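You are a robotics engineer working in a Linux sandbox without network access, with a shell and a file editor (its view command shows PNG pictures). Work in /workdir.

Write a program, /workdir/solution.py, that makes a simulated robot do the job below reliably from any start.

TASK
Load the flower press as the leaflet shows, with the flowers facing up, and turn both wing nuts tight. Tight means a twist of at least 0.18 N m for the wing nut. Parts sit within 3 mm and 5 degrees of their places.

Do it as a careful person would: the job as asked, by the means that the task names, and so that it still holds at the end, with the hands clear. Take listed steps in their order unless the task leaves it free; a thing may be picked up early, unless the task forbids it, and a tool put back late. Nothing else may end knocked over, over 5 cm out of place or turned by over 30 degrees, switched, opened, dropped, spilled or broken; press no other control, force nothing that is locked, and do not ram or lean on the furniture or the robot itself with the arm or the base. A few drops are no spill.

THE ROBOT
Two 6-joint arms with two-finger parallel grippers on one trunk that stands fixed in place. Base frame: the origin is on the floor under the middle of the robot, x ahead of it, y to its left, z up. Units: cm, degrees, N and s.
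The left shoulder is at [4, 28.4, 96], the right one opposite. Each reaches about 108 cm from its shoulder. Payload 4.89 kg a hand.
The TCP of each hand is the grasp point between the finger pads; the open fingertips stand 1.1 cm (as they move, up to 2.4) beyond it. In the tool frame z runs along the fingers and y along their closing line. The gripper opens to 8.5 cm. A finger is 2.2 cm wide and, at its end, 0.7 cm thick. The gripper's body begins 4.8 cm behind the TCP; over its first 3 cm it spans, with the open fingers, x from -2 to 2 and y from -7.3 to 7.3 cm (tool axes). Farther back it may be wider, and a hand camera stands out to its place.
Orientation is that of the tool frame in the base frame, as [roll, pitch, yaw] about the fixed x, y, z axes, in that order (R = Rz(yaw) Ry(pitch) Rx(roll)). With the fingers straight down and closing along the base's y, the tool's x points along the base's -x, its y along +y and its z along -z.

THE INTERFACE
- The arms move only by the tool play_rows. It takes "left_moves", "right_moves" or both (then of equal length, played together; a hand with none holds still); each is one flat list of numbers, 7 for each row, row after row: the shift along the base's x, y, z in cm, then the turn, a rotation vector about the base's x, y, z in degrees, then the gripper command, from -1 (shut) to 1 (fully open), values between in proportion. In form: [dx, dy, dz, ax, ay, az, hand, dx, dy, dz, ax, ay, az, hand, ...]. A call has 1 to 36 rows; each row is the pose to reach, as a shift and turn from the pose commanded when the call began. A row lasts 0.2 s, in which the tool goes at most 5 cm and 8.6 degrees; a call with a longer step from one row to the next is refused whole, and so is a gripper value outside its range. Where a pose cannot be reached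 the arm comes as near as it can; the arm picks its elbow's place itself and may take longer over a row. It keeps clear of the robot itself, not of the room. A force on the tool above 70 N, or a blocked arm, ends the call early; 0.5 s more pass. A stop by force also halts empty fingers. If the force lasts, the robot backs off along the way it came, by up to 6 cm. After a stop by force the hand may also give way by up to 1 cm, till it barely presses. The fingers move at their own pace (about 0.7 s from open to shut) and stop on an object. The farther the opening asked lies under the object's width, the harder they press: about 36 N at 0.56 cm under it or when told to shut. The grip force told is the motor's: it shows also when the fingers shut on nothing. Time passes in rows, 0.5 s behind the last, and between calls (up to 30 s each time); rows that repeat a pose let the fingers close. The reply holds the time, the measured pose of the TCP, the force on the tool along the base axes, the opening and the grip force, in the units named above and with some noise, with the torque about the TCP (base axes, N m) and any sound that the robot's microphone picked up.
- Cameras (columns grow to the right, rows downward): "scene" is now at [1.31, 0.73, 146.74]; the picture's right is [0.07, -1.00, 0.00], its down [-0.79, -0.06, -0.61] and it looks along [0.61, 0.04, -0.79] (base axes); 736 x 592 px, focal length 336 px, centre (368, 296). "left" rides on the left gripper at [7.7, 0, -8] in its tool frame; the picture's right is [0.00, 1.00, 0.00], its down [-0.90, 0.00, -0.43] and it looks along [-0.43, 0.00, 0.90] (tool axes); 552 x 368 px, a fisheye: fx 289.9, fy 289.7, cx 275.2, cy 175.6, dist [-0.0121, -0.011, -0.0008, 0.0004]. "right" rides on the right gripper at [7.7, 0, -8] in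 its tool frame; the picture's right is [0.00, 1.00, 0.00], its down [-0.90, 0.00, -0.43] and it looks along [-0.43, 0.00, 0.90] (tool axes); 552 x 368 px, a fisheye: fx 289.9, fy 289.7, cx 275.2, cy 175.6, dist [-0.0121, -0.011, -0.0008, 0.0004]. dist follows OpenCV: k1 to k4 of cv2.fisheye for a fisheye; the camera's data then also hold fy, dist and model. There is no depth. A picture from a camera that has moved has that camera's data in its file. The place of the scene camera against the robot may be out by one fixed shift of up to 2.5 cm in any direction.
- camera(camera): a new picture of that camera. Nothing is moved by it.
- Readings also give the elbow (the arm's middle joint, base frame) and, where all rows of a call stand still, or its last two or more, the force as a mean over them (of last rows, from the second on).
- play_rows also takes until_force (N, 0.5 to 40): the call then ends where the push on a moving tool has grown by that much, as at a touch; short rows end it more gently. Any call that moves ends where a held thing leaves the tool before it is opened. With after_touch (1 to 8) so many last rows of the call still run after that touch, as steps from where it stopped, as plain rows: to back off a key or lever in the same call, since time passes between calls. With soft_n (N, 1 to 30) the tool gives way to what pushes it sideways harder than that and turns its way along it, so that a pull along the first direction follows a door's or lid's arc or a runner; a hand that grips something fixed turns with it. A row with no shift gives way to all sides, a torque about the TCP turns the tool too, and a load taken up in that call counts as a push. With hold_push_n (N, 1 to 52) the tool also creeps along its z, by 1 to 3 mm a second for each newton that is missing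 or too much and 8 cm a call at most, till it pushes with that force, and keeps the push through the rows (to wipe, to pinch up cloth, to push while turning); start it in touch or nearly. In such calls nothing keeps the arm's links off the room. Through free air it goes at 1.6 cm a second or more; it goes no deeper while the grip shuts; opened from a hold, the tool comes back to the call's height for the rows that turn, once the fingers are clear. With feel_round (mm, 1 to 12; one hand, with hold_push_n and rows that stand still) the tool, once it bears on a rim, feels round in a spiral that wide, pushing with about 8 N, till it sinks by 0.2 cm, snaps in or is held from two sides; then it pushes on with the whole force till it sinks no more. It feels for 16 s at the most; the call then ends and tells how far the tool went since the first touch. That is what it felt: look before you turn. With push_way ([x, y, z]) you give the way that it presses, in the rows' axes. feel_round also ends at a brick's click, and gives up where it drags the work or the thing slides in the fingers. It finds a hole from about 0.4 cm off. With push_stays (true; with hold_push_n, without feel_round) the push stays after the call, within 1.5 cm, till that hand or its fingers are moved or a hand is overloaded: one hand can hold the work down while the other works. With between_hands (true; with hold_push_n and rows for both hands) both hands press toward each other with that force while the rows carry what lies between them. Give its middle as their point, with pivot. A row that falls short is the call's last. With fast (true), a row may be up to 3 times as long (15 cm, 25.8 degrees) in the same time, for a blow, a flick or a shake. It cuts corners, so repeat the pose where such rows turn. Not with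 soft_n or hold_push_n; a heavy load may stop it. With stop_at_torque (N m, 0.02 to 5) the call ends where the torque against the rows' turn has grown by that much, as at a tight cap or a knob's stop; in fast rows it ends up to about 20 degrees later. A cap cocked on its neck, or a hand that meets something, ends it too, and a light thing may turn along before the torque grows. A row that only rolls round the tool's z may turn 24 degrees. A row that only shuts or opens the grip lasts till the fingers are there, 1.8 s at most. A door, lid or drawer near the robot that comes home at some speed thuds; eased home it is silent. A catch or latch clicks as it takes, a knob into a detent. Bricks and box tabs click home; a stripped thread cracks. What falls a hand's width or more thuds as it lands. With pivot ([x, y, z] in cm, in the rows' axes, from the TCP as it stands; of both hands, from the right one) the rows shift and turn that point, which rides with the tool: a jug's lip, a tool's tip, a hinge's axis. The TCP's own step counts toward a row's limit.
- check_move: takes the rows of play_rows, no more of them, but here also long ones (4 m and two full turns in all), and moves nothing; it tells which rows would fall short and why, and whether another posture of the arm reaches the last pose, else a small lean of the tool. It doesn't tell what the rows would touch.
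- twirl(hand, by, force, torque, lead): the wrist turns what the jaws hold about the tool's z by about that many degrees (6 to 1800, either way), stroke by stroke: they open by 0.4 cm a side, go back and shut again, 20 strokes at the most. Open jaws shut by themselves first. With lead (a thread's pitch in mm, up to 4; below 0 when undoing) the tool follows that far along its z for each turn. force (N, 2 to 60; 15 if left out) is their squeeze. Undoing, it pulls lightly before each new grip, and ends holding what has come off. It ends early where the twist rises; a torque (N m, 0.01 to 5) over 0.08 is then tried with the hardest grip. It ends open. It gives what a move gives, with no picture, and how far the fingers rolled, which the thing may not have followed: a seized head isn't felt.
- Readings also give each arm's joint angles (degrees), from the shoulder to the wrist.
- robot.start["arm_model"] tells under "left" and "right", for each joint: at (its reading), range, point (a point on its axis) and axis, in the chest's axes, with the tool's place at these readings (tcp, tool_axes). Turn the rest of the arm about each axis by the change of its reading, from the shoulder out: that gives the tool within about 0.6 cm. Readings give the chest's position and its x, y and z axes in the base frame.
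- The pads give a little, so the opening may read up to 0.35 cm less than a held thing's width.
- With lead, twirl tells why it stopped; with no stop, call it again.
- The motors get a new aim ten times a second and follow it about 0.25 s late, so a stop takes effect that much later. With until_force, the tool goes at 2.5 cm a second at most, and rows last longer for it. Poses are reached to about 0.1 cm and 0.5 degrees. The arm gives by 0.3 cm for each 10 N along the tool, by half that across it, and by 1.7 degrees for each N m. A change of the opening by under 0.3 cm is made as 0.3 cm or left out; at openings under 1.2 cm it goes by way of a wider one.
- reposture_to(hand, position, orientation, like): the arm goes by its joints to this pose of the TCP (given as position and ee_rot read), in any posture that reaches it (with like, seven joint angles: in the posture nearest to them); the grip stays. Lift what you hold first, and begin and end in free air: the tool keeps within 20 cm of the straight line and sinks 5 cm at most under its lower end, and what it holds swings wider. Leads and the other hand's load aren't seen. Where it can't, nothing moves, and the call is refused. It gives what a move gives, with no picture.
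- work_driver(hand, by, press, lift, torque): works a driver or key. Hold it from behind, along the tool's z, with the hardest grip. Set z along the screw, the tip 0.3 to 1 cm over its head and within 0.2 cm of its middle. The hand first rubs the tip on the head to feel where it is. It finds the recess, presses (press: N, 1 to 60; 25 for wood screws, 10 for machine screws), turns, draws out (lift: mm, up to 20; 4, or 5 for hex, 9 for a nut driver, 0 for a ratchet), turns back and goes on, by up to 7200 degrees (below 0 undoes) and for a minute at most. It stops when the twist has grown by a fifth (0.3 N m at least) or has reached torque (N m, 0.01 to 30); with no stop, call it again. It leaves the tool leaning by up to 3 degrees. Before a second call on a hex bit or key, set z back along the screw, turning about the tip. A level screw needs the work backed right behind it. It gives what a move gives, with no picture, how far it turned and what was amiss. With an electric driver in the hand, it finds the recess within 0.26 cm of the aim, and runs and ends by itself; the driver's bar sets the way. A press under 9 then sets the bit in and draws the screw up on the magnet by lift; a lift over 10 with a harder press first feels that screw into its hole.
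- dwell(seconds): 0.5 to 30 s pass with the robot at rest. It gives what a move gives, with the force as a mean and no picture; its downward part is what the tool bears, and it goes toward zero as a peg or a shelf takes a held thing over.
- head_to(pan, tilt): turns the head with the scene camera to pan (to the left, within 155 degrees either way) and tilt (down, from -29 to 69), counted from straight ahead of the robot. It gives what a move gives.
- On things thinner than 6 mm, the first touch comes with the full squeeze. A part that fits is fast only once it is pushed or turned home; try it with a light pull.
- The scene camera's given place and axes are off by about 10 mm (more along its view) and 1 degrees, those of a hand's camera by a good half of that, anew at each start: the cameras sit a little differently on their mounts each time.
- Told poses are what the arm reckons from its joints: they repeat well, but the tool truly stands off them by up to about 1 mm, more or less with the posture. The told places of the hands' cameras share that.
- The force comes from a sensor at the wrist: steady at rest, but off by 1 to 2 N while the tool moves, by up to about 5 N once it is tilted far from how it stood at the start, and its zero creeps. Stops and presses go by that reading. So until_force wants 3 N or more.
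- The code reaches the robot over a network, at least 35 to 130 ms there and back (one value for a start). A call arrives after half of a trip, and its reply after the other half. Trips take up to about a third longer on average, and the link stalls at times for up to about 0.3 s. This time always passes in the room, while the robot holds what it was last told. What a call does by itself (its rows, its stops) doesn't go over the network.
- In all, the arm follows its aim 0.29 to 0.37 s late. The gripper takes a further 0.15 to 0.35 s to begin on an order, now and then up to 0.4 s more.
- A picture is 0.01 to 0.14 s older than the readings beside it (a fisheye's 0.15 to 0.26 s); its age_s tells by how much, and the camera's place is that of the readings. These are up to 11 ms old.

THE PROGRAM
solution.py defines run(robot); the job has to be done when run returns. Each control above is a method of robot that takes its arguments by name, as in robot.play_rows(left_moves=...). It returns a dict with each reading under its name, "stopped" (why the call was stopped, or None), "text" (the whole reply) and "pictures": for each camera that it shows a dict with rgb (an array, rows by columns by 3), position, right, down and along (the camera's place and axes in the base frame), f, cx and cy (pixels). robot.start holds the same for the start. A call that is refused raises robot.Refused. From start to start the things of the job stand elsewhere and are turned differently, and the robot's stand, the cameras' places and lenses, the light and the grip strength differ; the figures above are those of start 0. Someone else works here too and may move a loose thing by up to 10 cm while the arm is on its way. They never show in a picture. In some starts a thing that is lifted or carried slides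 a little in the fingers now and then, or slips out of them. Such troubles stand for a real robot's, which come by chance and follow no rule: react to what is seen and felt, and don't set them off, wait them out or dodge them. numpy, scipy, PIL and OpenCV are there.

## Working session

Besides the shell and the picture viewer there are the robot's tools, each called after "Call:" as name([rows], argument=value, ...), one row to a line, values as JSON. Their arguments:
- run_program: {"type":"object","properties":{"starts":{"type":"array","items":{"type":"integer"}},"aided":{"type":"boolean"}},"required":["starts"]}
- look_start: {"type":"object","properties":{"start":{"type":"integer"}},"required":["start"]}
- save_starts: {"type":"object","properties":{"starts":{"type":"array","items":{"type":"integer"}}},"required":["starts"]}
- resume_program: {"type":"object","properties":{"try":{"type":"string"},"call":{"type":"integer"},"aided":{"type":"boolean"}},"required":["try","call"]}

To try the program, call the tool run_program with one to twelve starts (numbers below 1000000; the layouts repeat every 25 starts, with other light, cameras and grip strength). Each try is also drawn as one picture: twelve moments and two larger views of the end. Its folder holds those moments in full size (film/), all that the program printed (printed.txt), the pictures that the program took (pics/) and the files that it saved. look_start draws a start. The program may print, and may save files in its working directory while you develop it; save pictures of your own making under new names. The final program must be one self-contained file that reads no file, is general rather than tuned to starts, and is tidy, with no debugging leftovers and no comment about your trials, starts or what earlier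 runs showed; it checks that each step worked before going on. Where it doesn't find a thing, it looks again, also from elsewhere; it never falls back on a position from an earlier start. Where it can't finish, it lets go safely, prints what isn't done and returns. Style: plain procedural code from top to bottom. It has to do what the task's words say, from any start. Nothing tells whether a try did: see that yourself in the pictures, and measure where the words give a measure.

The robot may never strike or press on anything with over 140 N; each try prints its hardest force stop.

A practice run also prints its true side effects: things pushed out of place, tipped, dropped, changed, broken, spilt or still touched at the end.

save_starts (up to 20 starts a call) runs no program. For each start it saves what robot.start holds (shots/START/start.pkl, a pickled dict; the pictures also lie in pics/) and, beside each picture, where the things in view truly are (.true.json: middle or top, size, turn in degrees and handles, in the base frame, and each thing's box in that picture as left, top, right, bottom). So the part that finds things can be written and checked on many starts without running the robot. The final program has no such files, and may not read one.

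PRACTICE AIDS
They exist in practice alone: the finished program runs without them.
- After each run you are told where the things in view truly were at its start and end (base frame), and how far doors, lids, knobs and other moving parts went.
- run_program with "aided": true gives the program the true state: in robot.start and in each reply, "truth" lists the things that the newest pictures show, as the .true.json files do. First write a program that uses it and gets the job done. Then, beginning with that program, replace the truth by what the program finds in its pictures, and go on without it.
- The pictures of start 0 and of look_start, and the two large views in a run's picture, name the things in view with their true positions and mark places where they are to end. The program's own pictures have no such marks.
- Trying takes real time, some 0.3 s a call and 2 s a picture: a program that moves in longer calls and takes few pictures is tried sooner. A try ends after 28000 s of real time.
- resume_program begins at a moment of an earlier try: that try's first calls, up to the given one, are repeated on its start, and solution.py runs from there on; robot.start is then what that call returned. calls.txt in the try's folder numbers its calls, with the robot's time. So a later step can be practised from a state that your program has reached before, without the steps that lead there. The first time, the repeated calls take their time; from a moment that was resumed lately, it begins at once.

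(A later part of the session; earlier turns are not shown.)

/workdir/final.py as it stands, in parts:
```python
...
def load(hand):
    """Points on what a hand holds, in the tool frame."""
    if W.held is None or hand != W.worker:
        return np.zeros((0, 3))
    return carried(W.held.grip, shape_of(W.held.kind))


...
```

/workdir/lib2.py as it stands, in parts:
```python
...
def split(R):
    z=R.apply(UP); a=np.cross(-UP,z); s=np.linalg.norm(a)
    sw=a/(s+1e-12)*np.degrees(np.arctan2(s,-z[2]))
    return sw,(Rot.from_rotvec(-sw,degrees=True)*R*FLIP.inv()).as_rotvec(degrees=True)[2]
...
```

View /workdir/m.png

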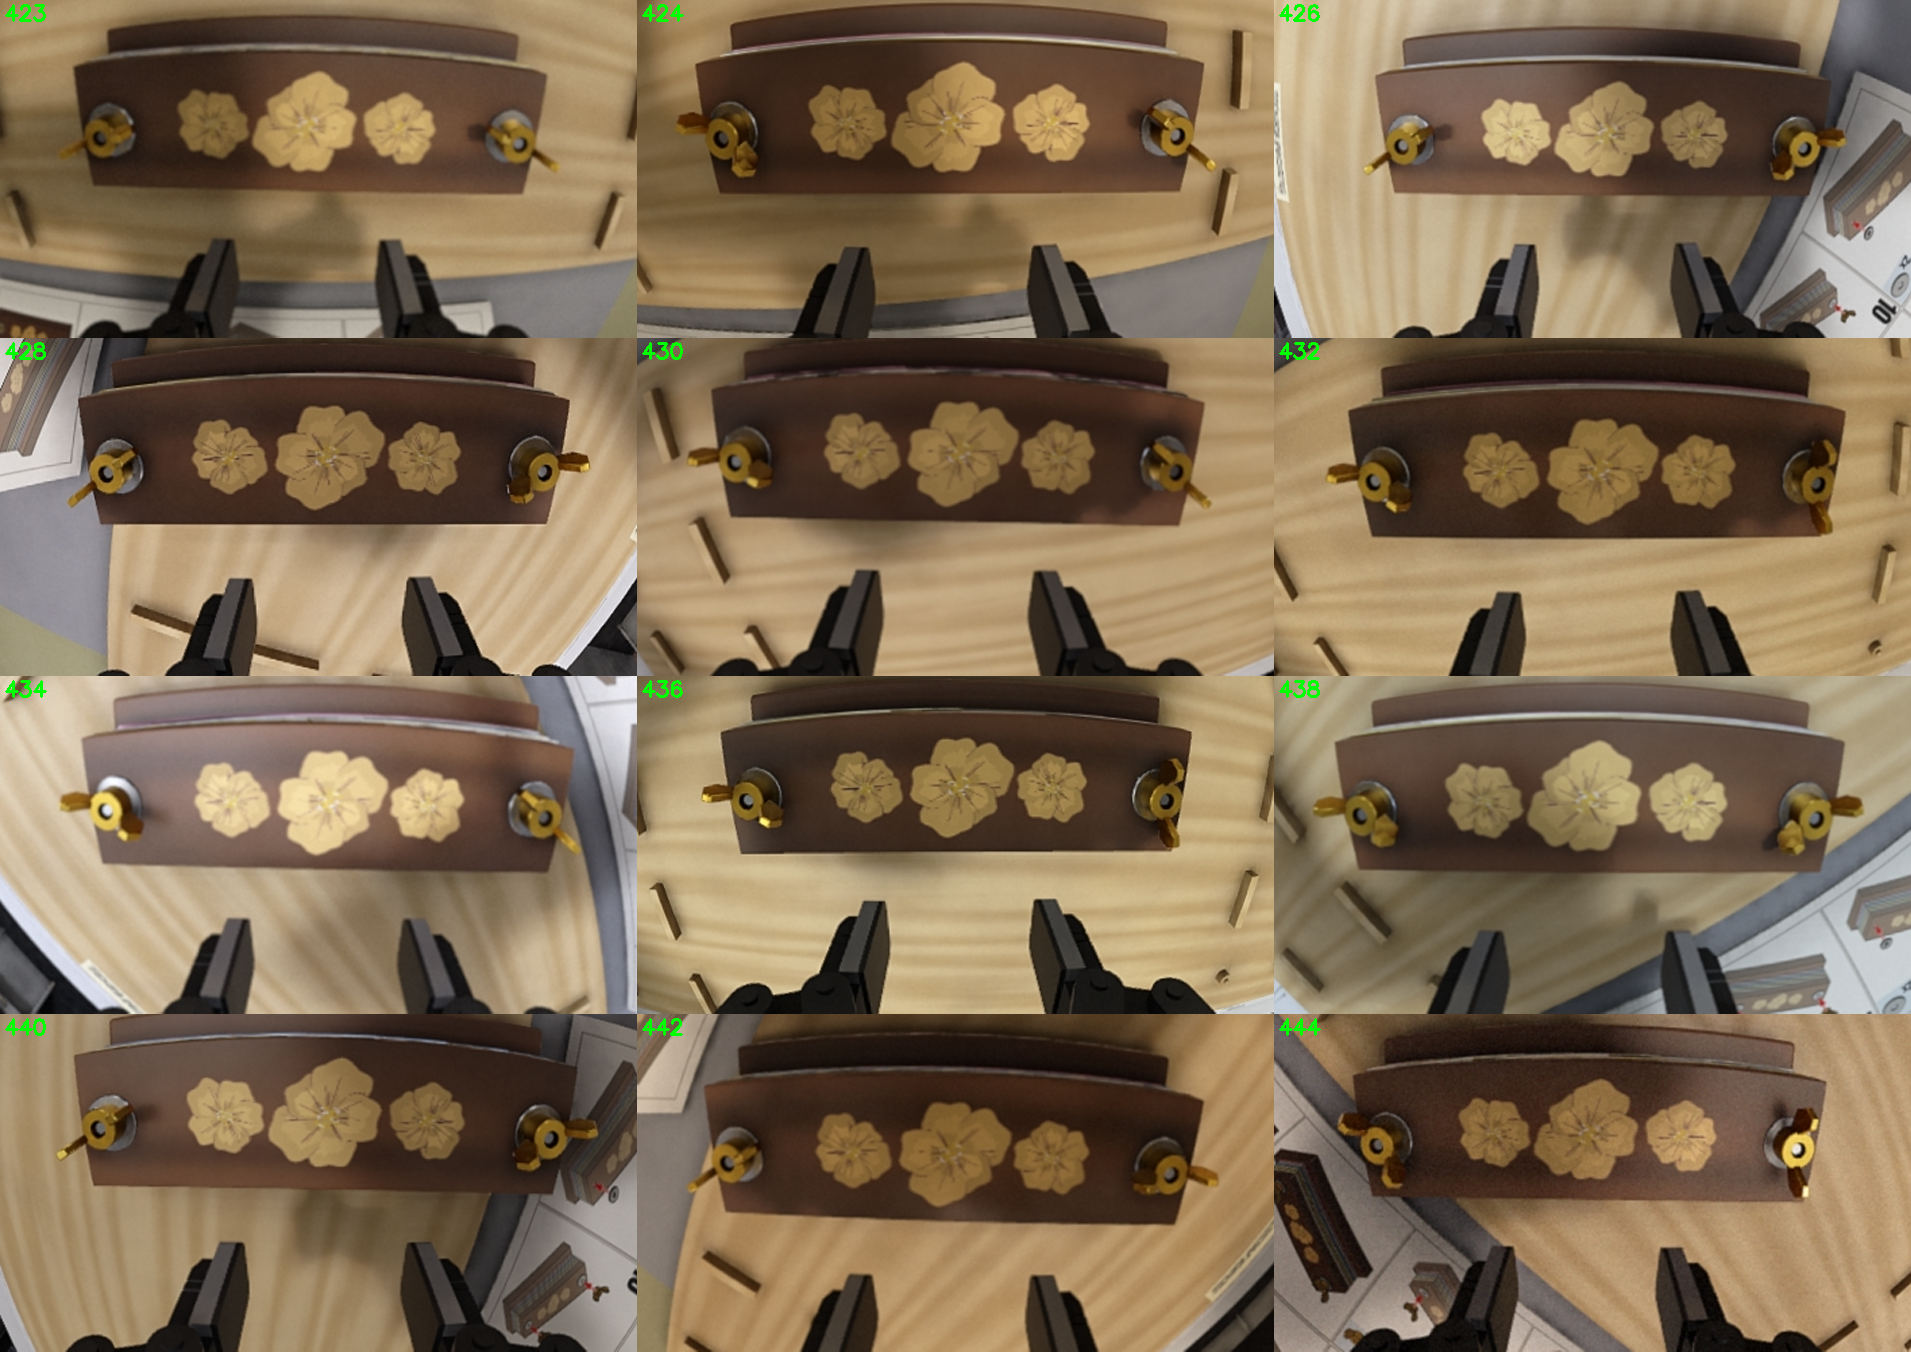

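View /workdir/m2.png

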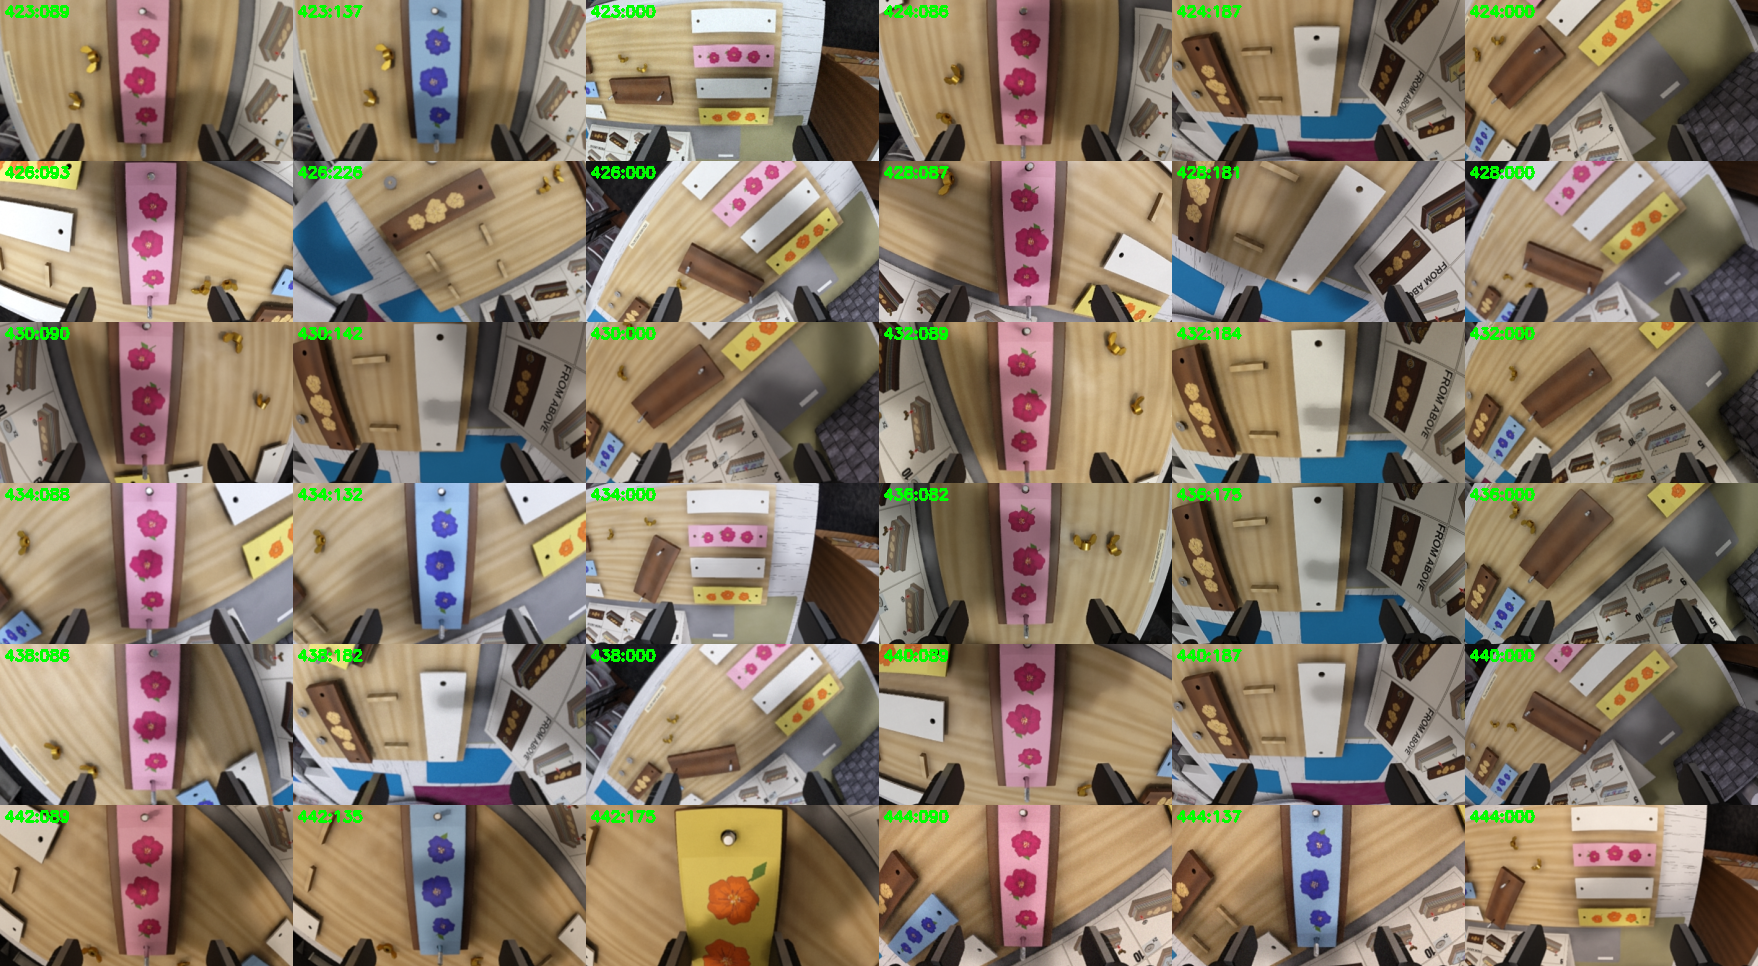

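```bash
cd /workdir && cat runs/047_start428/pics/639_right.json | head -c 600; echo; cat > upm.py <<'EOF'
# per try: the last close picture that shows each coloured layer on the press
import sys,glob,cv2,json,numpy as np
rows=[]
for d in sorted(glob.glob(f'runs/{sys.argv[1]}_start*')):
    fs=sorted(glob.glob(d+'/pics/*_left.png')+glob.glob(d+'/pics/*_right.png'))
    def aim(f):
        j=json.load(open(f[:-3]+'json')); p,a=np.array(j['position']),np.array(j['along']); return (p+a*(78-p[2])/a[2])[:2],p[2]
    press=aim(fs[-1])[0]
    near=[f for f in fs if np.linalg.norm(aim(f)[0]-press)<8 and 93<aim(f)[1]<101]
    row=[]
    for lo,hi,smin in ((150,179,50),(95,125,50),(22,35,110)):
        best=fs[0]
        for f in near:
            h=cv2.cvtColor(cv2.imread(f)[110:230,245:305],cv2.COLOR_BGR2HSV)
            ok=(h[...,0]>=lo)&(h[...,0]<=hi)&(h[...,1]>smin)&(h[...,2]>90)
            if ok.mean()>0.3: best=f
        im=cv2.imread(best)[10:310,40:512]; im=cv2.resize(im,None,fx=.62,fy=.62,interpolation=cv2.INTER_AREA)
        cv2.putText(im,d.split('start')[1]+':'+best.split('/')[-1][:3],(4,16),0,0.5,(0,255,0),2); row.append(im)
    rows.append(np.hstack(row))
while len(rows)%2: rows.append(rows[0]*0)
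cv2.imwrite('m2.png',np.vstack([np.hstack(rows[i:i+2]) for i in range(0,len(rows),2)]))
EOF
python upm.py 047
```

```text
{"position": [73.01, 1.39, 93.78], "right": [-0.417, -0.9089, -0.0003], "down": [-0.8201, 0.3761, 0.4314], "along": [-0.392, 0.1801, -0.9022], "f": 289.9, "cx": 275.2, "cy": 175.6, "fy": 289.7, "dist": [-0.0121, -0.011, -0.0008, 0.0004], "model": "fisheye", "age_s": 0.254}
```

View /workdir/m2.png

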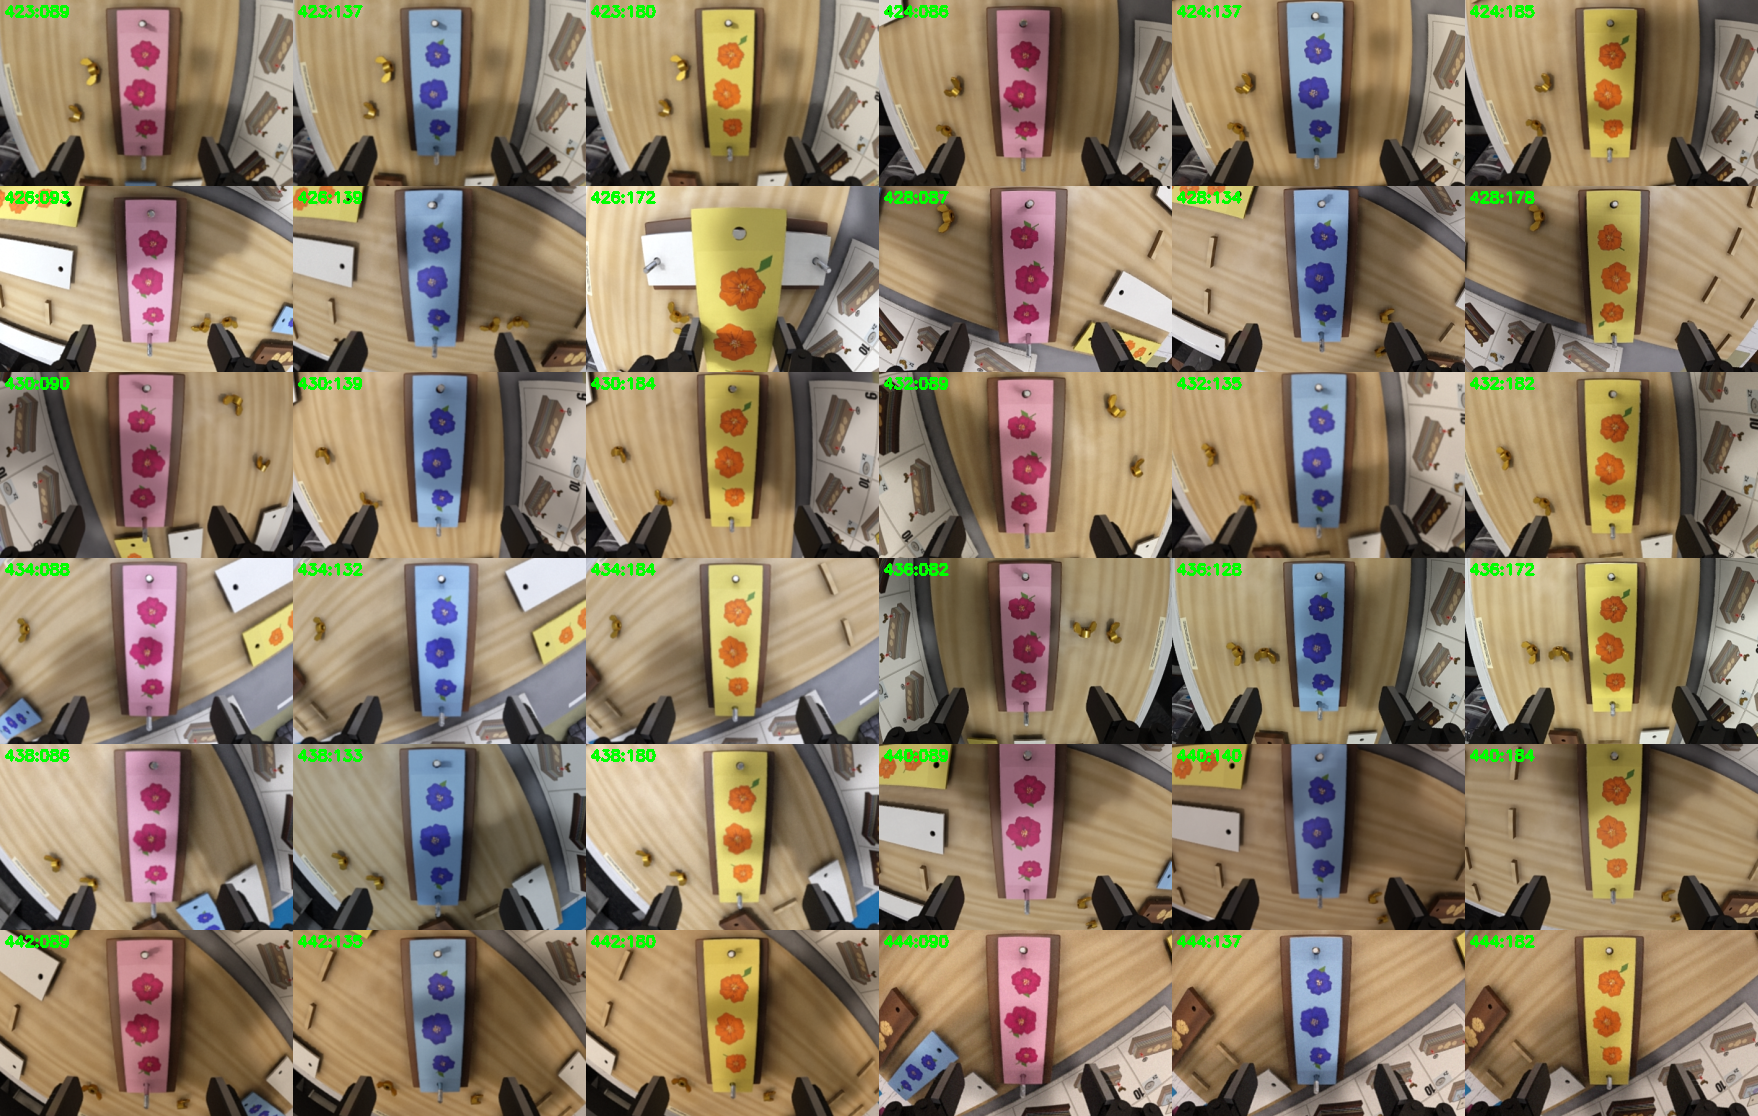

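Call:
run_program(starts=[525,527,529,531,533,535,537,539,541,543,545,546])

```text
start 525: the program ran to its end; ended at 1302 s after 569 calls; force stops 0; side effects: none; picture: runs/048_start525/film.png
truly, at the start (base frame, cm): press base middle [68.2, 9.5, 78.2], turned -107.0 degrees; pink flower blotter middle [43.4, 20.1, 76.2], turned -45.0 degrees; plain blotter middle [49.4, 26.0, 76.2], turned -45.0 degrees; blue flower blotter middle [86.8, -11.5, 76.2], turned -45.0 degrees; plain blotter middle [37.5, 14.1, 76.2], turned -45.0 degrees; yellow flower blotter middle [55.3, 32.0, 76.3], turned -45.0 degrees; plain blotter middle [92.8, -5.5, 76.3], turned -45.0 degrees; press plate middle [80.9, -17.4, 76.6], turned -45.0 degrees; washer middle [72.5, -20.2, 75.9], turned -45.0 degrees; washer middle [78.1, -25.8, 75.9], turned -45.0 degrees; wing nut middle [56.2, 2.5, 75.9], turned -45.0 degrees; wing nut middle [63.3, -4.6, 75.9], turned -45.0 degrees; flower pressing board middle [65.1, 4.2, 75.1], turned -45.0 degrees; grey silicone mat middle [72.9, 8.9, 74.1], turned -135.0 degrees; stencil wallet middle [77.5, 49.9, 90.7], turned -135.0 degrees; flower press leaflet middle [91.6, 19.4, 87.4], turned -45.0 degrees
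truly, at the end (base frame, cm): press base middle [68.4, 9.8, 78.2], turned -108.0 degrees; pink flower blotter middle [68.4, 9.8, 77.0], turned -108.0 degrees; plain blotter middle [68.4, 9.7, 77.4], turned -108.0 degrees; blue flower blotter middle [68.3, 9.8, 77.8], turned -108.0 degrees; plain blotter middle [68.3, 9.9, 78.2], turned -108.0 degrees; yellow flower blotter middle [68.3, 9.8, 78.6], turned -108.0 degrees; plain blotter middle [68.3, 9.8, 79.0], turned -108.0 degrees; press plate middle [68.3, 9.8, 79.8], turned -108.0 degrees; washer middle [70.9, 17.4, 80.5], turned 94.0 degrees; washer middle [65.9, 2.2, 80.5], turned -42.0 degrees; wing nut middle [70.9, 17.4, 81.6], turned -95.0 degrees; wing nut middle [65.9, 2.2, 81.5], turned 81.0 degrees; cling film box middle [67.8, 60.0, 93.1], turned -135.0 degrees; transfer tape roll middle [70.2, 72.0, 90.6], turned -135.0 degrees; baking paper roll middle [72.2, 57.4, 88.7], turned -135.0 degrees; grey woven basket middle [74.6, 61.4, 85.8], turned -135.0 degrees
Trying again: stopped in row 5 (right hand): the held thing left the tool; the commanded pose is now the measured one
Wing nut 2 took a twist of 0.38 N m.
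Wing nut 1 took a twist of 0.35 N m.
Wing nut 2 took a twist of 0.39 N m.

start 527: the program ran to its end; ended at 1282 s after 571 calls; force stops 0; side effects: none; picture: runs/048_start527/film.png
truly, at the start (base frame, cm): press base middle [79.2, 0.8, 78.2], turned -159.0 degrees; pink flower blotter middle [47.0, 16.5, 76.2], turned -45.0 degrees; plain blotter middle [52.9, 22.5, 76.2], turned -45.0 degrees; blue flower blotter middle [90.4, -15.0, 76.2], turned -45.0 degrees; plain blotter middle [41.0, 10.6, 76.2], turned -45.0 degrees; yellow flower blotter middle [58.8, 28.4, 76.3], turned -45.0 degrees; plain blotter middle [96.3, -9.1, 76.3], turned -45.0 degrees; press plate middle [84.4, -20.9, 76.6], turned -45.0 degrees; washer middle [76.0, -23.7, 75.9], turned -45.0 degrees; washer middle [81.7, -29.3, 75.9], turned -45.0 degrees; wing nut middle [62.2, 5.1, 75.8], turned -31.0 degrees; wing nut middle [64.8, -5.3, 75.7], turned -60.0 degrees; flower pressing board middle [68.6, 0.7, 75.1], turned -45.0 degrees; grey silicone mat middle [76.4, 5.4, 74.1], turned -135.0 degrees
truly, at the end (base frame, cm): press base middle [79.5, 0.7, 78.2], turned -161.0 degrees; pink flower blotter middle [79.5, 0.7, 77.0], turned 18.0 degrees; plain blotter middle [79.5, 0.7, 78.2], turned 19.0 degrees; blue flower blotter middle [79.6, 0.7, 77.8], turned 19.0 degrees; plain blotter middle [79.5, 0.7, 77.4], turned 19.0 degrees; yellow flower blotter middle [79.6, 0.7, 78.6], turned 18.0 degrees; plain blotter middle [79.4, 0.7, 79.0], turned 19.0 degrees; press plate middle [79.5, 0.7, 79.8], turned 19.0 degrees; washer middle [71.9, -1.8, 80.5], turned 41.0 degrees; washer middle [87.1, 3.2, 80.5], turned 151.0 degrees; wing nut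 middle [87.1, 3.3, 81.6], turned -140.0 degrees; wing nut middle [71.9, -1.8, 81.5], turned -97.0 degrees; cling film box middle [71.4, 56.5, 93.1], turned -135.0 degrees; transfer tape roll middle [73.7, 68.5, 90.7], turned -135.0 degrees; baking paper roll middle [75.8, 53.8, 88.7], turned -135.0 degrees
Wing nut 2 took a twist of 0.38 N m.
Wing nut 1 took a twist of 0.22 N m.
Wing nut 1 took a twist of 0.36 N m.
Wing nut 2 took a twist of 0.39 N m.

start 529: the program ran to its end; ended at 1260 s after 534 calls; force stops 0; side effects: none; picture: runs/048_start529/film.png
truly, at the start (base frame, cm): press base middle [68.6, 14.8, 78.2], turned -45.0 degrees; pink flower blotter middle [43.4, 27.2, 76.2], turned -45.0 degrees; plain blotter middle [49.4, 33.1, 76.2], turned -45.0 degrees; blue flower blotter middle [86.8, -4.4, 76.2], turned -45.0 degrees; plain blotter middle [37.5, 21.2, 76.2], turned -45.0 degrees; yellow flower blotter middle [55.3, 39.0, 76.3], turned -45.0 degrees; plain blotter middle [92.8, 1.6, 76.3], turned -45.0 degrees; press plate middle [80.9, -10.3, 76.6], turned -45.0 degrees; washer middle [72.5, -13.1, 75.9], turned -45.0 degrees; washer middle [78.1, -18.7, 75.9], turned -45.0 degrees; wing nut middle [67.7, 0.3, 75.7], turned 180.0 degrees; wing nut middle [63.1, 10.7, 75.8], turned -48.0 degrees; flower pressing board middle [65.1, 11.3, 75.1], turned -45.0 degrees; grey silicone mat middle [72.9, 16.0, 74.1], turned -135.0 degrees; stencil wallet middle [77.5, 57.0, 90.7], turned -135.0 degrees; flower press leaflet middle [91.6, 26.5, 87.4], turned -45.0 degrees
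truly, at the end (base frame, cm): press base middle [68.8, 14.9, 78.2], turned -46.0 degrees; pink flower blotter middle [68.7, 14.9, 77.0], turned -46.0 degrees; plain blotter middle [68.8, 14.9, 77.4], turned -45.0 degrees; blue flower blotter middle [68.8, 14.8, 77.8], turned -45.0 degrees; plain blotter middle [68.7, 14.9, 78.2], turned -46.0 degrees; yellow flower blotter middle [68.8, 14.9, 78.6], turned -46.0 degrees; plain blotter middle [68.7, 14.9, 79.0], turned -45.0 degrees; press plate middle [68.8, 14.8, 79.8], turned -46.0 degrees; washer middle [74.3, 9.1, 80.5], turned -160.0 degrees; wing nut middle [63.2, 20.6, 81.6], turned -77.0 degrees; wing nut middle [74.3, 9.2, 81.6], turned 93.0 degrees; cling film box middle [67.8, 67.1, 93.1], turned -135.0 degrees; baking paper roll middle [72.2, 64.5, 88.7], turned -135.0 degrees; transfer tape roll middle [70.2, 79.1, 90.7], turned -135.0 degrees; stencil wallet middle [77.6, 57.1, 90.6], turned -135.0 degrees; grey woven basket middle [74.6, 68.5, 85.8], turned -135.0 degrees
Wing nut 2 took a twist of 0.47 N m.
Wing nut 1 took a twist of 0.36 N m.
Wing nut 2 took a twist of 0.35 N m.

start 531: the program ran to its end; ended at 1532 s after 677 calls; force stops 0; side effects: none; picture: runs/048_start531/film.png
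truly, at the start (base frame, cm): press base middle [76.7, 13.6, 78.2], turned 151.0 degrees; pink flower blotter middle [47.0, 23.6, 76.2], turned -45.0 degrees; plain blotter middle [52.9, 29.6, 76.2], turned -45.0 degrees; blue flower blotter middle [90.4, -7.9, 76.2], turned -45.0 degrees; plain blotter middle [41.0, 17.7, 76.2], turned -45.0 degrees; yellow flower blotter middle [58.8, 35.5, 76.3], turned -45.0 degrees; plain blotter middle [96.3, -2.0, 76.3], turned -45.0 degrees; press plate middle [84.4, -13.9, 76.6], turned -45.0 degrees; washer middle [76.0, -16.6, 75.9], turned -45.0 degrees; washer middle [81.7, -22.3, 75.9], turned -45.0 degrees; wing nut middle [63.4, 3.7, 75.7], turned 74.0 degrees; wing nut middle [62.4, 8.9, 75.8], turned -68.0 degrees; stencil wallet middle [81.0, 53.4, 90.7], turned -135.0 degrees; grey silicone mat middle [76.4, 12.4, 74.1], turned -135.0 degrees; flower press leaflet middle [95.1, 23.0, 87.4], turned -45.0 degrees; flower pressing board middle [68.6, 7.8, 75.1], turned -45.0 degrees
truly, at the end (base frame, cm): press base middle [77.1, 13.6, 78.2], turned 148.0 degrees; pink flower blotter middle [77.1, 13.6, 77.1], turned -32.0 degrees; plain blotter middle [77.1, 13.7, 78.2], turned -32.0 degrees; blue flower blotter middle [77.2, 13.6, 77.9], turned -32.0 degrees; plain blotter middle [77.1, 13.6, 77.5], turned -33.0 degrees; yellow flower blotter middle [77.1, 13.7, 78.6], turned -32.0 degrees; plain blotter middle [77.1, 13.7, 79.0], turned -32.0 degrees; press plate middle [77.2, 13.6, 79.8], turned -32.0 degrees; washer middle [70.3, 17.8, 80.5], turned -145.0 degrees; washer middle [83.8, 9.3, 80.5], turned 125.0 degrees; wing nut middle [70.3, 17.9, 81.6], turned -128.0 degrees; wing nut middle [83.9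, 9.4, 81.6], turned -88.0 degrees; cling film box middle [71.4, 63.6, 93.1], turned -135.0 degrees; transfer tape roll middle [73.7, 75.5, 90.6], turned -135.0 degrees; baking paper roll middle [75.8, 60.9, 88.7], turned -135.0 degrees
Trying again: stopped in row 5 (right hand): the held thing left the tool; the commanded pose is now the measured one
Trying again: stopped in row 3 (right hand): the held thing left the tool; the commanded pose is now the measured one
Trying again: stopped in row 11 (left hand): the held thing left the tool; the commanded pose is now the measured one
Trying again: stopped in row 3 (left hand): the held thing left the tool; the commanded pose is now the measured one
Wing nut 2 took a twist of 0.45 N m.
Wing nut 1 took a twist of 0.37 N m.
Wing nut 2 took a twist of 0.39 N m.

start 533: the program ran to its end; ended at 1335 s after 562 calls; force stops 0; side effects: none; picture: runs/048_start533/film.png
truly, at the start (base frame, cm): press base middle [72.1, 4.2, 78.2], turned -45.0 degrees; pink flower blotter middle [46.9, 16.6, 76.2], turned -45.0 degrees; plain blotter middle [52.9, 22.5, 76.2], turned -45.0 degrees; blue flower blotter middle [90.4, -15.0, 76.2], turned -45.0 degrees; plain blotter middle [41.0, 10.6, 76.2], turned -45.0 degrees; yellow flower blotter middle [58.8, 28.4, 76.3], turned -45.0 degrees; plain blotter middle [96.3, -9.0, 76.3], turned -45.0 degrees; press plate middle [84.4, -20.9, 76.6], turned -45.0 degrees; washer middle [76.0, -23.7, 75.9], turned -45.0 degrees; washer middle [81.7, -29.3, 75.9], turned -45.0 degrees; wing nut middle [66.5, -5.3, 75.7], turned 27.0 degrees; wing nut middle [63.7, 1.2, 75.8], turned -106.0 degrees; flower pressing board middle [68.6, 0.7, 75.1], turned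 -45.0 degrees; grey silicone mat middle [76.4, 5.4, 74.1], turned -135.0 degrees; stencil wallet middle [81.0, 46.4, 90.7], turned -135.0 degrees
truly, at the end (base frame, cm): press base middle [72.3, 4.9, 78.2], turned -47.0 degrees; pink flower blotter middle [72.3, 4.9, 77.0], turned -47.0 degrees; plain blotter middle [72.3, 4.9, 77.4], turned -47.0 degrees; blue flower blotter middle [72.3, 4.8, 77.8], turned -47.0 degrees; plain blotter middle [72.3, 4.9, 78.2], turned -47.0 degrees; yellow flower blotter middle [72.3, 4.9, 78.6], turned -47.0 degrees; plain blotter middle [72.4, 4.9, 79.0], turned -47.0 degrees; press plate middle [72.3, 5.0, 79.8], turned -47.0 degrees; washer middle [77.7, -1.0, 80.5], turned -115.0 degrees; wing nut middle [66.8, 10.7, 81.6], turned 97.0 degrees; wing nut middle [77.7, -1.0, 81.6], turned 78.0 degrees; cling film box middle [71.4, 56.5, 93.1], turned -135.0 degrees; transfer tape roll middle [73.7, 68.5, 90.6], turned -135.0 degrees; baking paper roll middle [75.8, 53.9, 88.7], turned -135.0 degrees
Wing nut 2 took a twist of 0.35 N m.
Wing nut 1 took a twist of 0.38 N m.
Wing nut 2 took a twist of 0.41 N m.

start 535: the program ran to its end; ended at 1312 s after 574 calls; force stops 0; side effects: none; picture: runs/048_start535/film.png
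truly, at the start (base frame, cm): press base middle [75.6, 0.7, 78.2], turned -45.0 degrees; pink flower blotter middle [50.5, 13.0, 76.2], turned -45.0 degrees; plain blotter middle [56.4, 19.0, 76.2], turned -45.0 degrees; blue flower blotter middle [93.9, -18.5, 76.2], turned -45.0 degrees; plain blotter middle [44.5, 7.1, 76.2], turned -45.0 degrees; yellow flower blotter middle [62.4, 24.9, 76.3], turned -45.0 degrees; plain blotter middle [99.8, -12.6, 76.3], turned -45.0 degrees; press plate middle [88.0, -24.4, 76.6], turned -45.0 degrees; washer middle [79.6, -27.2, 75.9], turned -45.0 degrees; washer middle [85.2, -32.9, 75.9], turned -45.0 degrees; wing nut middle [66.5, 0.3, 75.8], turned 138.0 degrees; wing nut middle [72.3, -7.3, 75.8], turned 121.0 degrees; stencil wallet middle [84.5, 42.8, 90.7], turned -135.0 degrees; cling film box middle [74.8, 52.9, 93.2], turned -135.0 degrees; baking paper roll middle [79.2, 50.3, 88.8], turned -135.0 degrees; flower pressing board middle [72.1, -2.8, 75.1], turned -45.0 degrees
truly, at the end (base frame, cm): press base middle [76.2, 1.2, 78.2], turned -47.0 degrees; pink flower blotter middle [76.2, 1.2, 77.0], turned -47.0 degrees; plain blotter middle [76.2, 1.3, 77.4], turned -47.0 degrees; blue flower blotter middle [76.2, 1.2, 77.8], turned -47.0 degrees; plain blotter middle [76.2, 1.3, 78.2], turned -47.0 degrees; yellow flower blotter middle [76.2, 1.1, 78.6], turned -47.0 degrees; plain blotter middle [76.4, 1.2, 79.0], turned -47.0 degrees; press plate middle [76.3, 1.1, 79.8], turned -47.0 degrees; washer middle [81.6, -4.7, 80.5], turned -124.0 degrees; wing nut middle [81.7, -4.7, 81.6], turned -64.0 degrees; wing nut middle [70.8, 7.0, 81.6], turned 90.0 degrees; cling film box middle [74.9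, 53.0, 93.1], turned -135.0 degrees; transfer tape roll middle [77.2, 64.9, 90.6], turned -135.0 degrees
Trying again: the fingers did not get hold of the nut
Wing nut 2 took a twist of 0.37 N m.
Wing nut 1 took a twist of 0.37 N m.
Wing nut 2 took a twist of 0.42 N m.

start 537: the program ran to its end; ended at 1314 s after 574 calls; force stops 0; side effects: none; picture: runs/048_start537/film.png
truly, at the start (base frame, cm): press base middle [69.4, 12.8, 78.2], turned -20.0 degrees; pink flower blotter middle [43.4, 20.1, 76.2], turned -45.0 degrees; plain blotter middle [49.4, 26.0, 76.2], turned -45.0 degrees; blue flower blotter middle [86.8, -11.5, 76.2], turned -45.0 degrees; plain blotter middle [37.5, 14.1, 76.2], turned -45.0 degrees; yellow flower blotter middle [55.3, 32.0, 76.3], turned -45.0 degrees; plain blotter middle [92.8, -5.5, 76.3], turned -45.0 degrees; press plate middle [80.9, -17.4, 76.6], turned -45.0 degrees; washer middle [72.5, -20.2, 75.9], turned -45.0 degrees; washer middle [78.1, -25.8, 75.9], turned -45.0 degrees; wing nut middle [69.3, -4.0, 75.8], turned -89.0 degrees; wing nut middle [59.8, 6.0, 75.8], turned -9.0 degrees; grey silicone mat middle [72.9, 8.9, 74.1], turned -135.0 degrees; flower pressing board middle [65.1, 4.2, 75.1], turned -45.0 degrees; flower press leaflet middle [91.6, 19.4, 87.4], turned -45.0 degrees; stencil wallet middle [77.5, 49.9, 90.7], turned -135.0 degrees
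truly, at the end (base frame, cm): press base middle [69.9, 13.2, 78.2], turned -23.0 degrees; pink flower blotter middle [69.8, 13.2, 77.1], turned -23.0 degrees; plain blotter middle [69.8, 13.2, 77.5], turned -23.0 degrees; blue flower blotter middle [69.9, 13.2, 77.8], turned -22.0 degrees; plain blotter middle [69.9, 13.3, 78.2], turned -22.0 degrees; yellow flower blotter middle [69.9, 13.3, 78.6], turned -23.0 degrees; plain blotter middle [69.9, 13.3, 79.0], turned -23.0 degrees; press plate middle [69.9, 13.2, 79.8], turned -22.0 degrees; washer middle [62.5, 16.3, 80.5], turned 179.0 degrees; washer middle [77.3, 10.1, 80.5], turned -135.0 degrees; wing nut middle [62.5, 16.3, 81.6], turned -78.0 degrees; wing nut middle [77.2, 10.1, 81.6], turned 89.0 degrees; cling film box middle [67.8, 60.0, 93.1], turned -135.0 degrees; transfer tape roll middle [70.2, 72.0, 90.7], turned -135.0 degrees; baking paper roll middle [72.2, 57.4, 88.7], turned -135.0 degrees; grey woven basket middle [74.6, 61.4, 85.8], turned -135.0 degrees
Trying again: the fingers did not get hold of the nut
Trying again: the fingers did not get hold of the nut
Wing nut 2 took a twist of 0.45 N m.
Wing nut 1 took a twist of 0.23 N m.
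Wing nut 1 took a twist of 0.36 N m.
Wing nut 2 took a twist of 0.36 N m.

start 539: the program ran to its end; ended at 1262 s after 578 calls; force stops 0; side effects: none; picture: runs/048_start539/film.png
truly, at the start (base frame, cm): press base middle [66.3, -33.0, 78.2], turned -91.0 degrees; pink flower blotter middle [49.9, -6.5, 76.2], turned -90.0 degrees; plain blotter middle [58.3, -6.5, 76.2], turned -90.0 degrees; blue flower blotter middle [58.3, -59.5, 76.2], turned -90.0 degrees; plain blotter middle [41.5, -6.5, 76.2], turned -90.0 degrees; yellow flower blotter middle [66.7, -6.5, 76.3], turned -90.0 degrees; plain blotter middle [66.7, -59.5, 76.3], turned -90.0 degrees; press plate middle [49.9, -59.5, 76.6], turned -90.0 degrees; washer middle [42.0, -55.5, 75.9], turned -90.0 degrees; washer middle [42.0, -63.5, 75.9], turned -90.0 degrees; wing nut middle [56.5, -41.8, 75.8], turned -171.0 degrees; wing nut middle [55.5, -27.9, 75.8], turned -118.0 degrees; large blue mat middle [45.5, -86.0, 74.0], turned 174.0 degrees; flower pressing board middle [54.0, -33.0, 75.1], turned -90.0 degrees; grey silicone mat middle [62.8, -35.2, 74.1], turned 180.0 degrees; large blue mat middle [73.0, -76.3, 74.0], turned 177.0 degrees
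truly, at the end (base frame, cm): press base middle [66.7, -32.8, 78.2], turned -93.0 degrees; pink flower blotter middle [66.7, -32.8, 77.1], turned -93.0 degrees; plain blotter middle [66.7, -32.8, 77.5], turned -93.0 degrees; blue flower blotter middle [66.7, -32.8, 77.9], turned -93.0 degrees; plain blotter middle [66.7, -32.9, 78.3], turned -93.0 degrees; yellow flower blotter middle [66.7, -32.9, 78.7], turned -93.0 degrees; plain blotter middle [66.7, -32.9, 79.0], turned -93.0 degrees; press plate middle [66.6, -32.9, 79.8], turned -93.0 degrees; washer middle [67.0, -24.9, 80.5], turned 139.0 degrees; washer middle [66.3, -40.9, 80.5], turned 179.0 degrees; wing nut middle [67.0, -24.9, 81.6], turned -130.0 degrees; wing nut middle [66.3, -40.8, 81.6], turned 92.0 degrees
Trying again: stopped in row 9 (right hand): the held thing left the tool; the commanded pose is now the measured one
Wing nut 2 took a twist of 0.40 N m.
Wing nut 1 took a twist of 0.40 N m.
Wing nut 2 took a twist of 0.44 N m.

start 541: the program ran to its end; ended at 1349 s after 629 calls; force stops 0; side effects: none; picture: runs/048_start541/film.png
truly, at the start (base frame, cm): press base middle [54.7, -32.6, 78.2], turned -14.0 degrees; pink flower blotter middle [44.9, -11.5, 76.2], turned -90.0 degrees; plain blotter middle [53.3, -11.5, 76.2], turned -90.0 degrees; blue flower blotter middle [53.3, -64.5, 76.2], turned -90.0 degrees; plain blotter middle [36.5, -11.5, 76.2], turned -90.0 degrees; yellow flower blotter middle [61.7, -11.5, 76.3], turned -90.0 degrees; plain blotter middle [61.7, -64.5, 76.3], turned -90.0 degrees; press plate middle [44.9, -64.5, 76.6], turned -90.0 degrees; washer middle [37.0, -60.5, 75.9], turned -90.0 degrees; washer middle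 [37.0, -68.5, 75.9], turned -90.0 degrees; wing nut middle [51.2, -42.7, 75.8], turned -163.0 degrees; wing nut middle [43.9, -44.6, 75.7], turned -128.0 degrees; cling film box middle [90.4, -0.5, 93.2], turned -180.0 degrees; baking paper roll middle [91.5, -5.5, 88.8], turned -180.0 degrees; stencil wallet middle [90.0, -14.5, 90.7], turned -180.0 degrees; grey woven basket middle [96.2, -4.3, 85.8], turned -180.0 degrees
truly, at the end (base frame, cm): press base middle [54.9, -32.6, 78.2], turned -15.0 degrees; pink flower blotter middle [55.0, -32.7, 77.0], turned -16.0 degrees; plain blotter middle [54.8, -32.6, 77.4], turned -15.0 degrees; blue flower blotter middle [54.8, -32.6, 77.8], turned -15.0 degrees; plain blotter middle [54.8, -32.6, 78.2], turned -16.0 degrees; yellow flower blotter middle [54.8, -32.6, 78.6], turned -15.0 degrees; plain blotter middle [54.8, -32.6, 79.0], turned -15.0 degrees; press plate middle [54.8, -32.5, 79.8], turned -15.0 degrees; washer middle [47.2, -30.5, 80.5], turned 10.0 degrees; washer middle [62.5, -34.8, 80.5], turned 8.0 degrees; wing nut middle [47.1, -30.5, 81.5], turned 108.0 degrees; wing nut middle [62.6, -34.8, 81.6], turned 82.0 degrees
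Wing nut 2 took a twist of 0.37 N m.
Wing nut 1 took a twist of 0.36 N m.
Wing nut 2 took a twist of 0.41 N m.

start 543: the program ran to its end; ended at 1371 s after 609 calls; force stops 0; side effects: none; picture: runs/048_start543/film.png
truly, at the start (base frame, cm): press base middle [49.0, -38.0, 78.2], turned -90.0 degrees; pink flower blotter middle [39.9, -11.5, 76.2], turned -90.0 degrees; plain blotter middle [48.3, -11.5, 76.2], turned -90.0 degrees; blue flower blotter middle [48.3, -64.5, 76.2], turned -90.0 degrees; plain blotter middle [31.5, -11.5, 76.2], turned -90.0 degrees; yellow flower blotter middle [56.7, -11.5, 76.3], turned -90.0 degrees; plain blotter middle [56.7, -64.5, 76.3], turned -90.0 degrees; press plate middle [39.9, -64.5, 76.6], turned -90.0 degrees; washer middle [32.0, -60.5, 75.9], turned -90.0 degrees; washer middle [32.0, -68.5, 75.9], turned -90.0 degrees; wing nut middle [35.8, -39.1, 75.7], turned -2.0 degrees; wing nut middle [40.5, -33.6, 75.8], turned 28.0 degrees; large blue mat middle [35.5, -91.0, 74.0], turned 174.0 degrees; large blue mat middle [63.0, -81.2, 74.0], turned 177.0 degrees; cling film box middle [85.4, -0.5, 93.2], turned -180.0 degrees; bag of wadding middle [42.4, -114.9, 77.5]
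truly, at the end (base frame, cm): press base middle [49.2, -37.8, 78.2], turned -91.0 degrees; pink flower blotter middle [49.2, -37.8, 77.0], turned -91.0 degrees; plain blotter middle [49.2, -37.8, 77.4], turned -91.0 degrees; blue flower blotter middle [49.2, -37.8, 77.8], turned -91.0 degrees; plain blotter middle [49.1, -37.8, 79.0], turned -91.0 degrees; yellow flower blotter middle [49.1, -37.8, 78.6], turned -91.0 degrees; plain blotter middle [49.2, -37.8, 78.2], turned -91.0 degrees; press plate middle [49.2, -37.8, 79.8], turned -91.0 degrees; washer middle [49.3, -29.8, 80.5], turned -69.0 degrees; washer middle [49.1, -45.8, 80.5], turned -69.0 degrees; wing nut middle [49.3, -29.8, 81.6], turned 96.0 degrees; wing nut middle [49.0, -45.8, 81.6], turned 74.0 degrees
Trying again: the fingers did not get hold of the nut
Trying again: stopped in row 3 (right hand): the held thing left the tool; the commanded pose is now the measured one
Wing nut 2 took a twist of 0.36 N m.
Wing nut 1 took a twist of 0.37 N m.
Wing nut 2 took a twist of 0.39 N m.

start 545: the program ran to its end; ended at 1249 s after 522 calls; force stops 0; side effects: none; picture: runs/048_start545/film.png
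truly, at the start (base frame, cm): press base middle [68.6, 7.8, 78.2], turned -45.0 degrees; pink flower blotter middle [43.4, 20.1, 76.2], turned -45.0 degrees; plain blotter middle [49.3, 26.0, 76.2], turned -45.0 degrees; blue flower blotter middle [86.8, -11.4, 76.2], turned -45.0 degrees; plain blotter middle [37.5, 14.2, 76.2], turned -45.0 degrees; yellow flower blotter middle [55.3, 32.0, 76.3], turned -45.0 degrees; plain blotter middle [92.8, -5.5, 76.3], turned -45.0 degrees; press plate middle [80.9, -17.4, 76.6], turned -45.0 degrees; washer middle [72.5, -20.1, 75.9], turned -45.0 degrees; washer middle [78.1, -25.8, 75.9], turned -45.0 degrees; wing nut middle [56.2, 2.5, 75.9], turned -45.0 degrees; wing nut middle [61.9, 0.1, 75.7], turned 136.0 degrees; flower pressing board middle [65.1, 4.3, 75.1], turned -45.0 degrees; grey silicone mat middle [72.9, 8.9, 74.1], turned -135.0 degrees; flower press leaflet middle [91.5, 19.4, 87.4], turned -45.0 degrees; stencil wallet middle [77.4, 49.9, 90.7], turned -135.0 degrees
truly, at the end (base frame, cm): press base middle [68.9, 7.9, 78.2], turned -47.0 degrees; pink flower blotter middle [68.9, 7.9, 77.0], turned -47.0 degrees; plain blotter middle [68.9, 7.9, 78.2], turned -47.0 degrees; blue flower blotter middle [68.9, 7.9, 77.8], turned -47.0 degrees; plain blotter middle [68.8, 7.9, 77.4], turned -47.0 degrees; yellow flower blotter middle [68.9, 8.0, 78.6], turned -48.0 degrees; plain blotter middle [68.8, 8.0, 79.0], turned -48.0 degrees; press plate middle [68.9, 7.8, 79.8], turned -47.0 degrees; washer middle [74.3, 2.1, 80.5], turned -160.0 degrees; wing nut middle [74.3, 2.1, 81.6], turned -100.0 degrees; wing nut middle [63.4, 13.8, 81.6], turned -87.0 degrees; cling film box middle [67.8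, 60.1, 93.1], turned -135.0 degrees; transfer tape roll middle [70.2, 72.0, 90.7], turned -135.0 degrees; baking paper roll middle [72.2, 57.4, 88.7], turned -135.0 degrees; grey woven basket middle [74.5, 61.4, 85.8], turned -135.0 degrees; stencil wallet middle [77.6, 50.0, 90.6], turned -135.0 degrees
Wing nut 2 took a twist of 0.36 N m.
Wing nut 1 took a twist of 0.37 N m.
Wing nut 2 took a twist of 0.38 N m.

start 546: the program ran to its end; ended at 1497 s after 641 calls; force stops 0; side effects: none; picture: runs/048_start546/film.png
truly, at the start (base frame, cm): press base middle [64.2, 12.3, 78.2], turned -138.0 degrees; pink flower blotter middle [47.0, 16.5, 76.2], turned -45.0 degrees; plain blotter middle [52.9, 22.5, 76.2], turned -45.0 degrees; blue flower blotter middle [90.4, -15.0, 76.2], turned -45.0 degrees; plain blotter middle [41.0, 10.6, 76.2], turned -45.0 degrees; yellow flower blotter middle [58.8, 28.4, 76.3], turned -45.0 degrees; plain blotter middle [96.3, -9.1, 76.3], turned -45.0 degrees; press plate middle [84.4, -20.9, 76.6], turned -45.0 degrees; washer middle [76.0, -23.7, 75.9], turned -45.0 degrees; washer middle [81.7, -29.3, 75.9], turned -45.0 degrees; wing nut middle [69.7, -6.4, 75.7], turned -1.0 degrees; wing nut middle [67.1, 0.4, 75.8], turned -118.0 degrees; flower pressing board middle [68.6, 0.7, 75.1], turned -45.0 degrees; stencil wallet middle [81.0, 46.3, 90.7], turned -135.0 degrees; grey silicone mat middle [76.4, 5.4, 74.1], turned -135.0 degrees; cling film box middle [71.3, 56.5, 93.2], turned -135.0 degrees
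truly, at the end (base frame, cm): press base middle [64.6, 12.3, 78.2], turned -137.0 degrees; pink flower blotter middle [64.6, 12.3, 77.0], turned 43.0 degrees; plain blotter middle [64.6, 12.3, 78.2], turned 44.0 degrees; blue flower blotter middle [64.6, 12.4, 77.8], turned 44.0 degrees; plain blotter middle [64.6, 12.3, 77.4], turned 43.0 degrees; yellow flower blotter middle [64.6, 12.3, 78.6], turned 43.0 degrees; plain blotter middle [64.6, 12.2, 79.0], turned 43.0 degrees; press plate middle [64.6, 12.4, 79.8], turned 44.0 degrees; washer middle [58.7, 6.8, 80.5], turned -113.0 degrees; washer middle [70.4, 17.7, 80.5], turned 159.0 degrees; wing nut middle [70.4, 17.7, 81.6], turned 93.0 degrees; wing nut middle [58.7, 6.8, 81.5], turned 137.0 degrees; cling film box middle [71.4, 56.5, 93.1], turned -135.0 degrees; transfer tape roll middle [73.7, 68.4, 90.6], turned -135.0 degrees; baking paper roll middle [75.8, 53.9, 88.7], turned -135.0 degrees
Trying again: stopped in row 3 (right hand): the held thing left the tool; the commanded pose is now the measured one
Trying again: stopped in row 8 (right hand): the held thing left the tool; the commanded pose is now the measured one
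Wing nut 2 took a twist of 0.39 N m.
Wing nut 1 took a twist of 0.40 N m.
Wing nut 2 took a twist of 0.39 N m.
```

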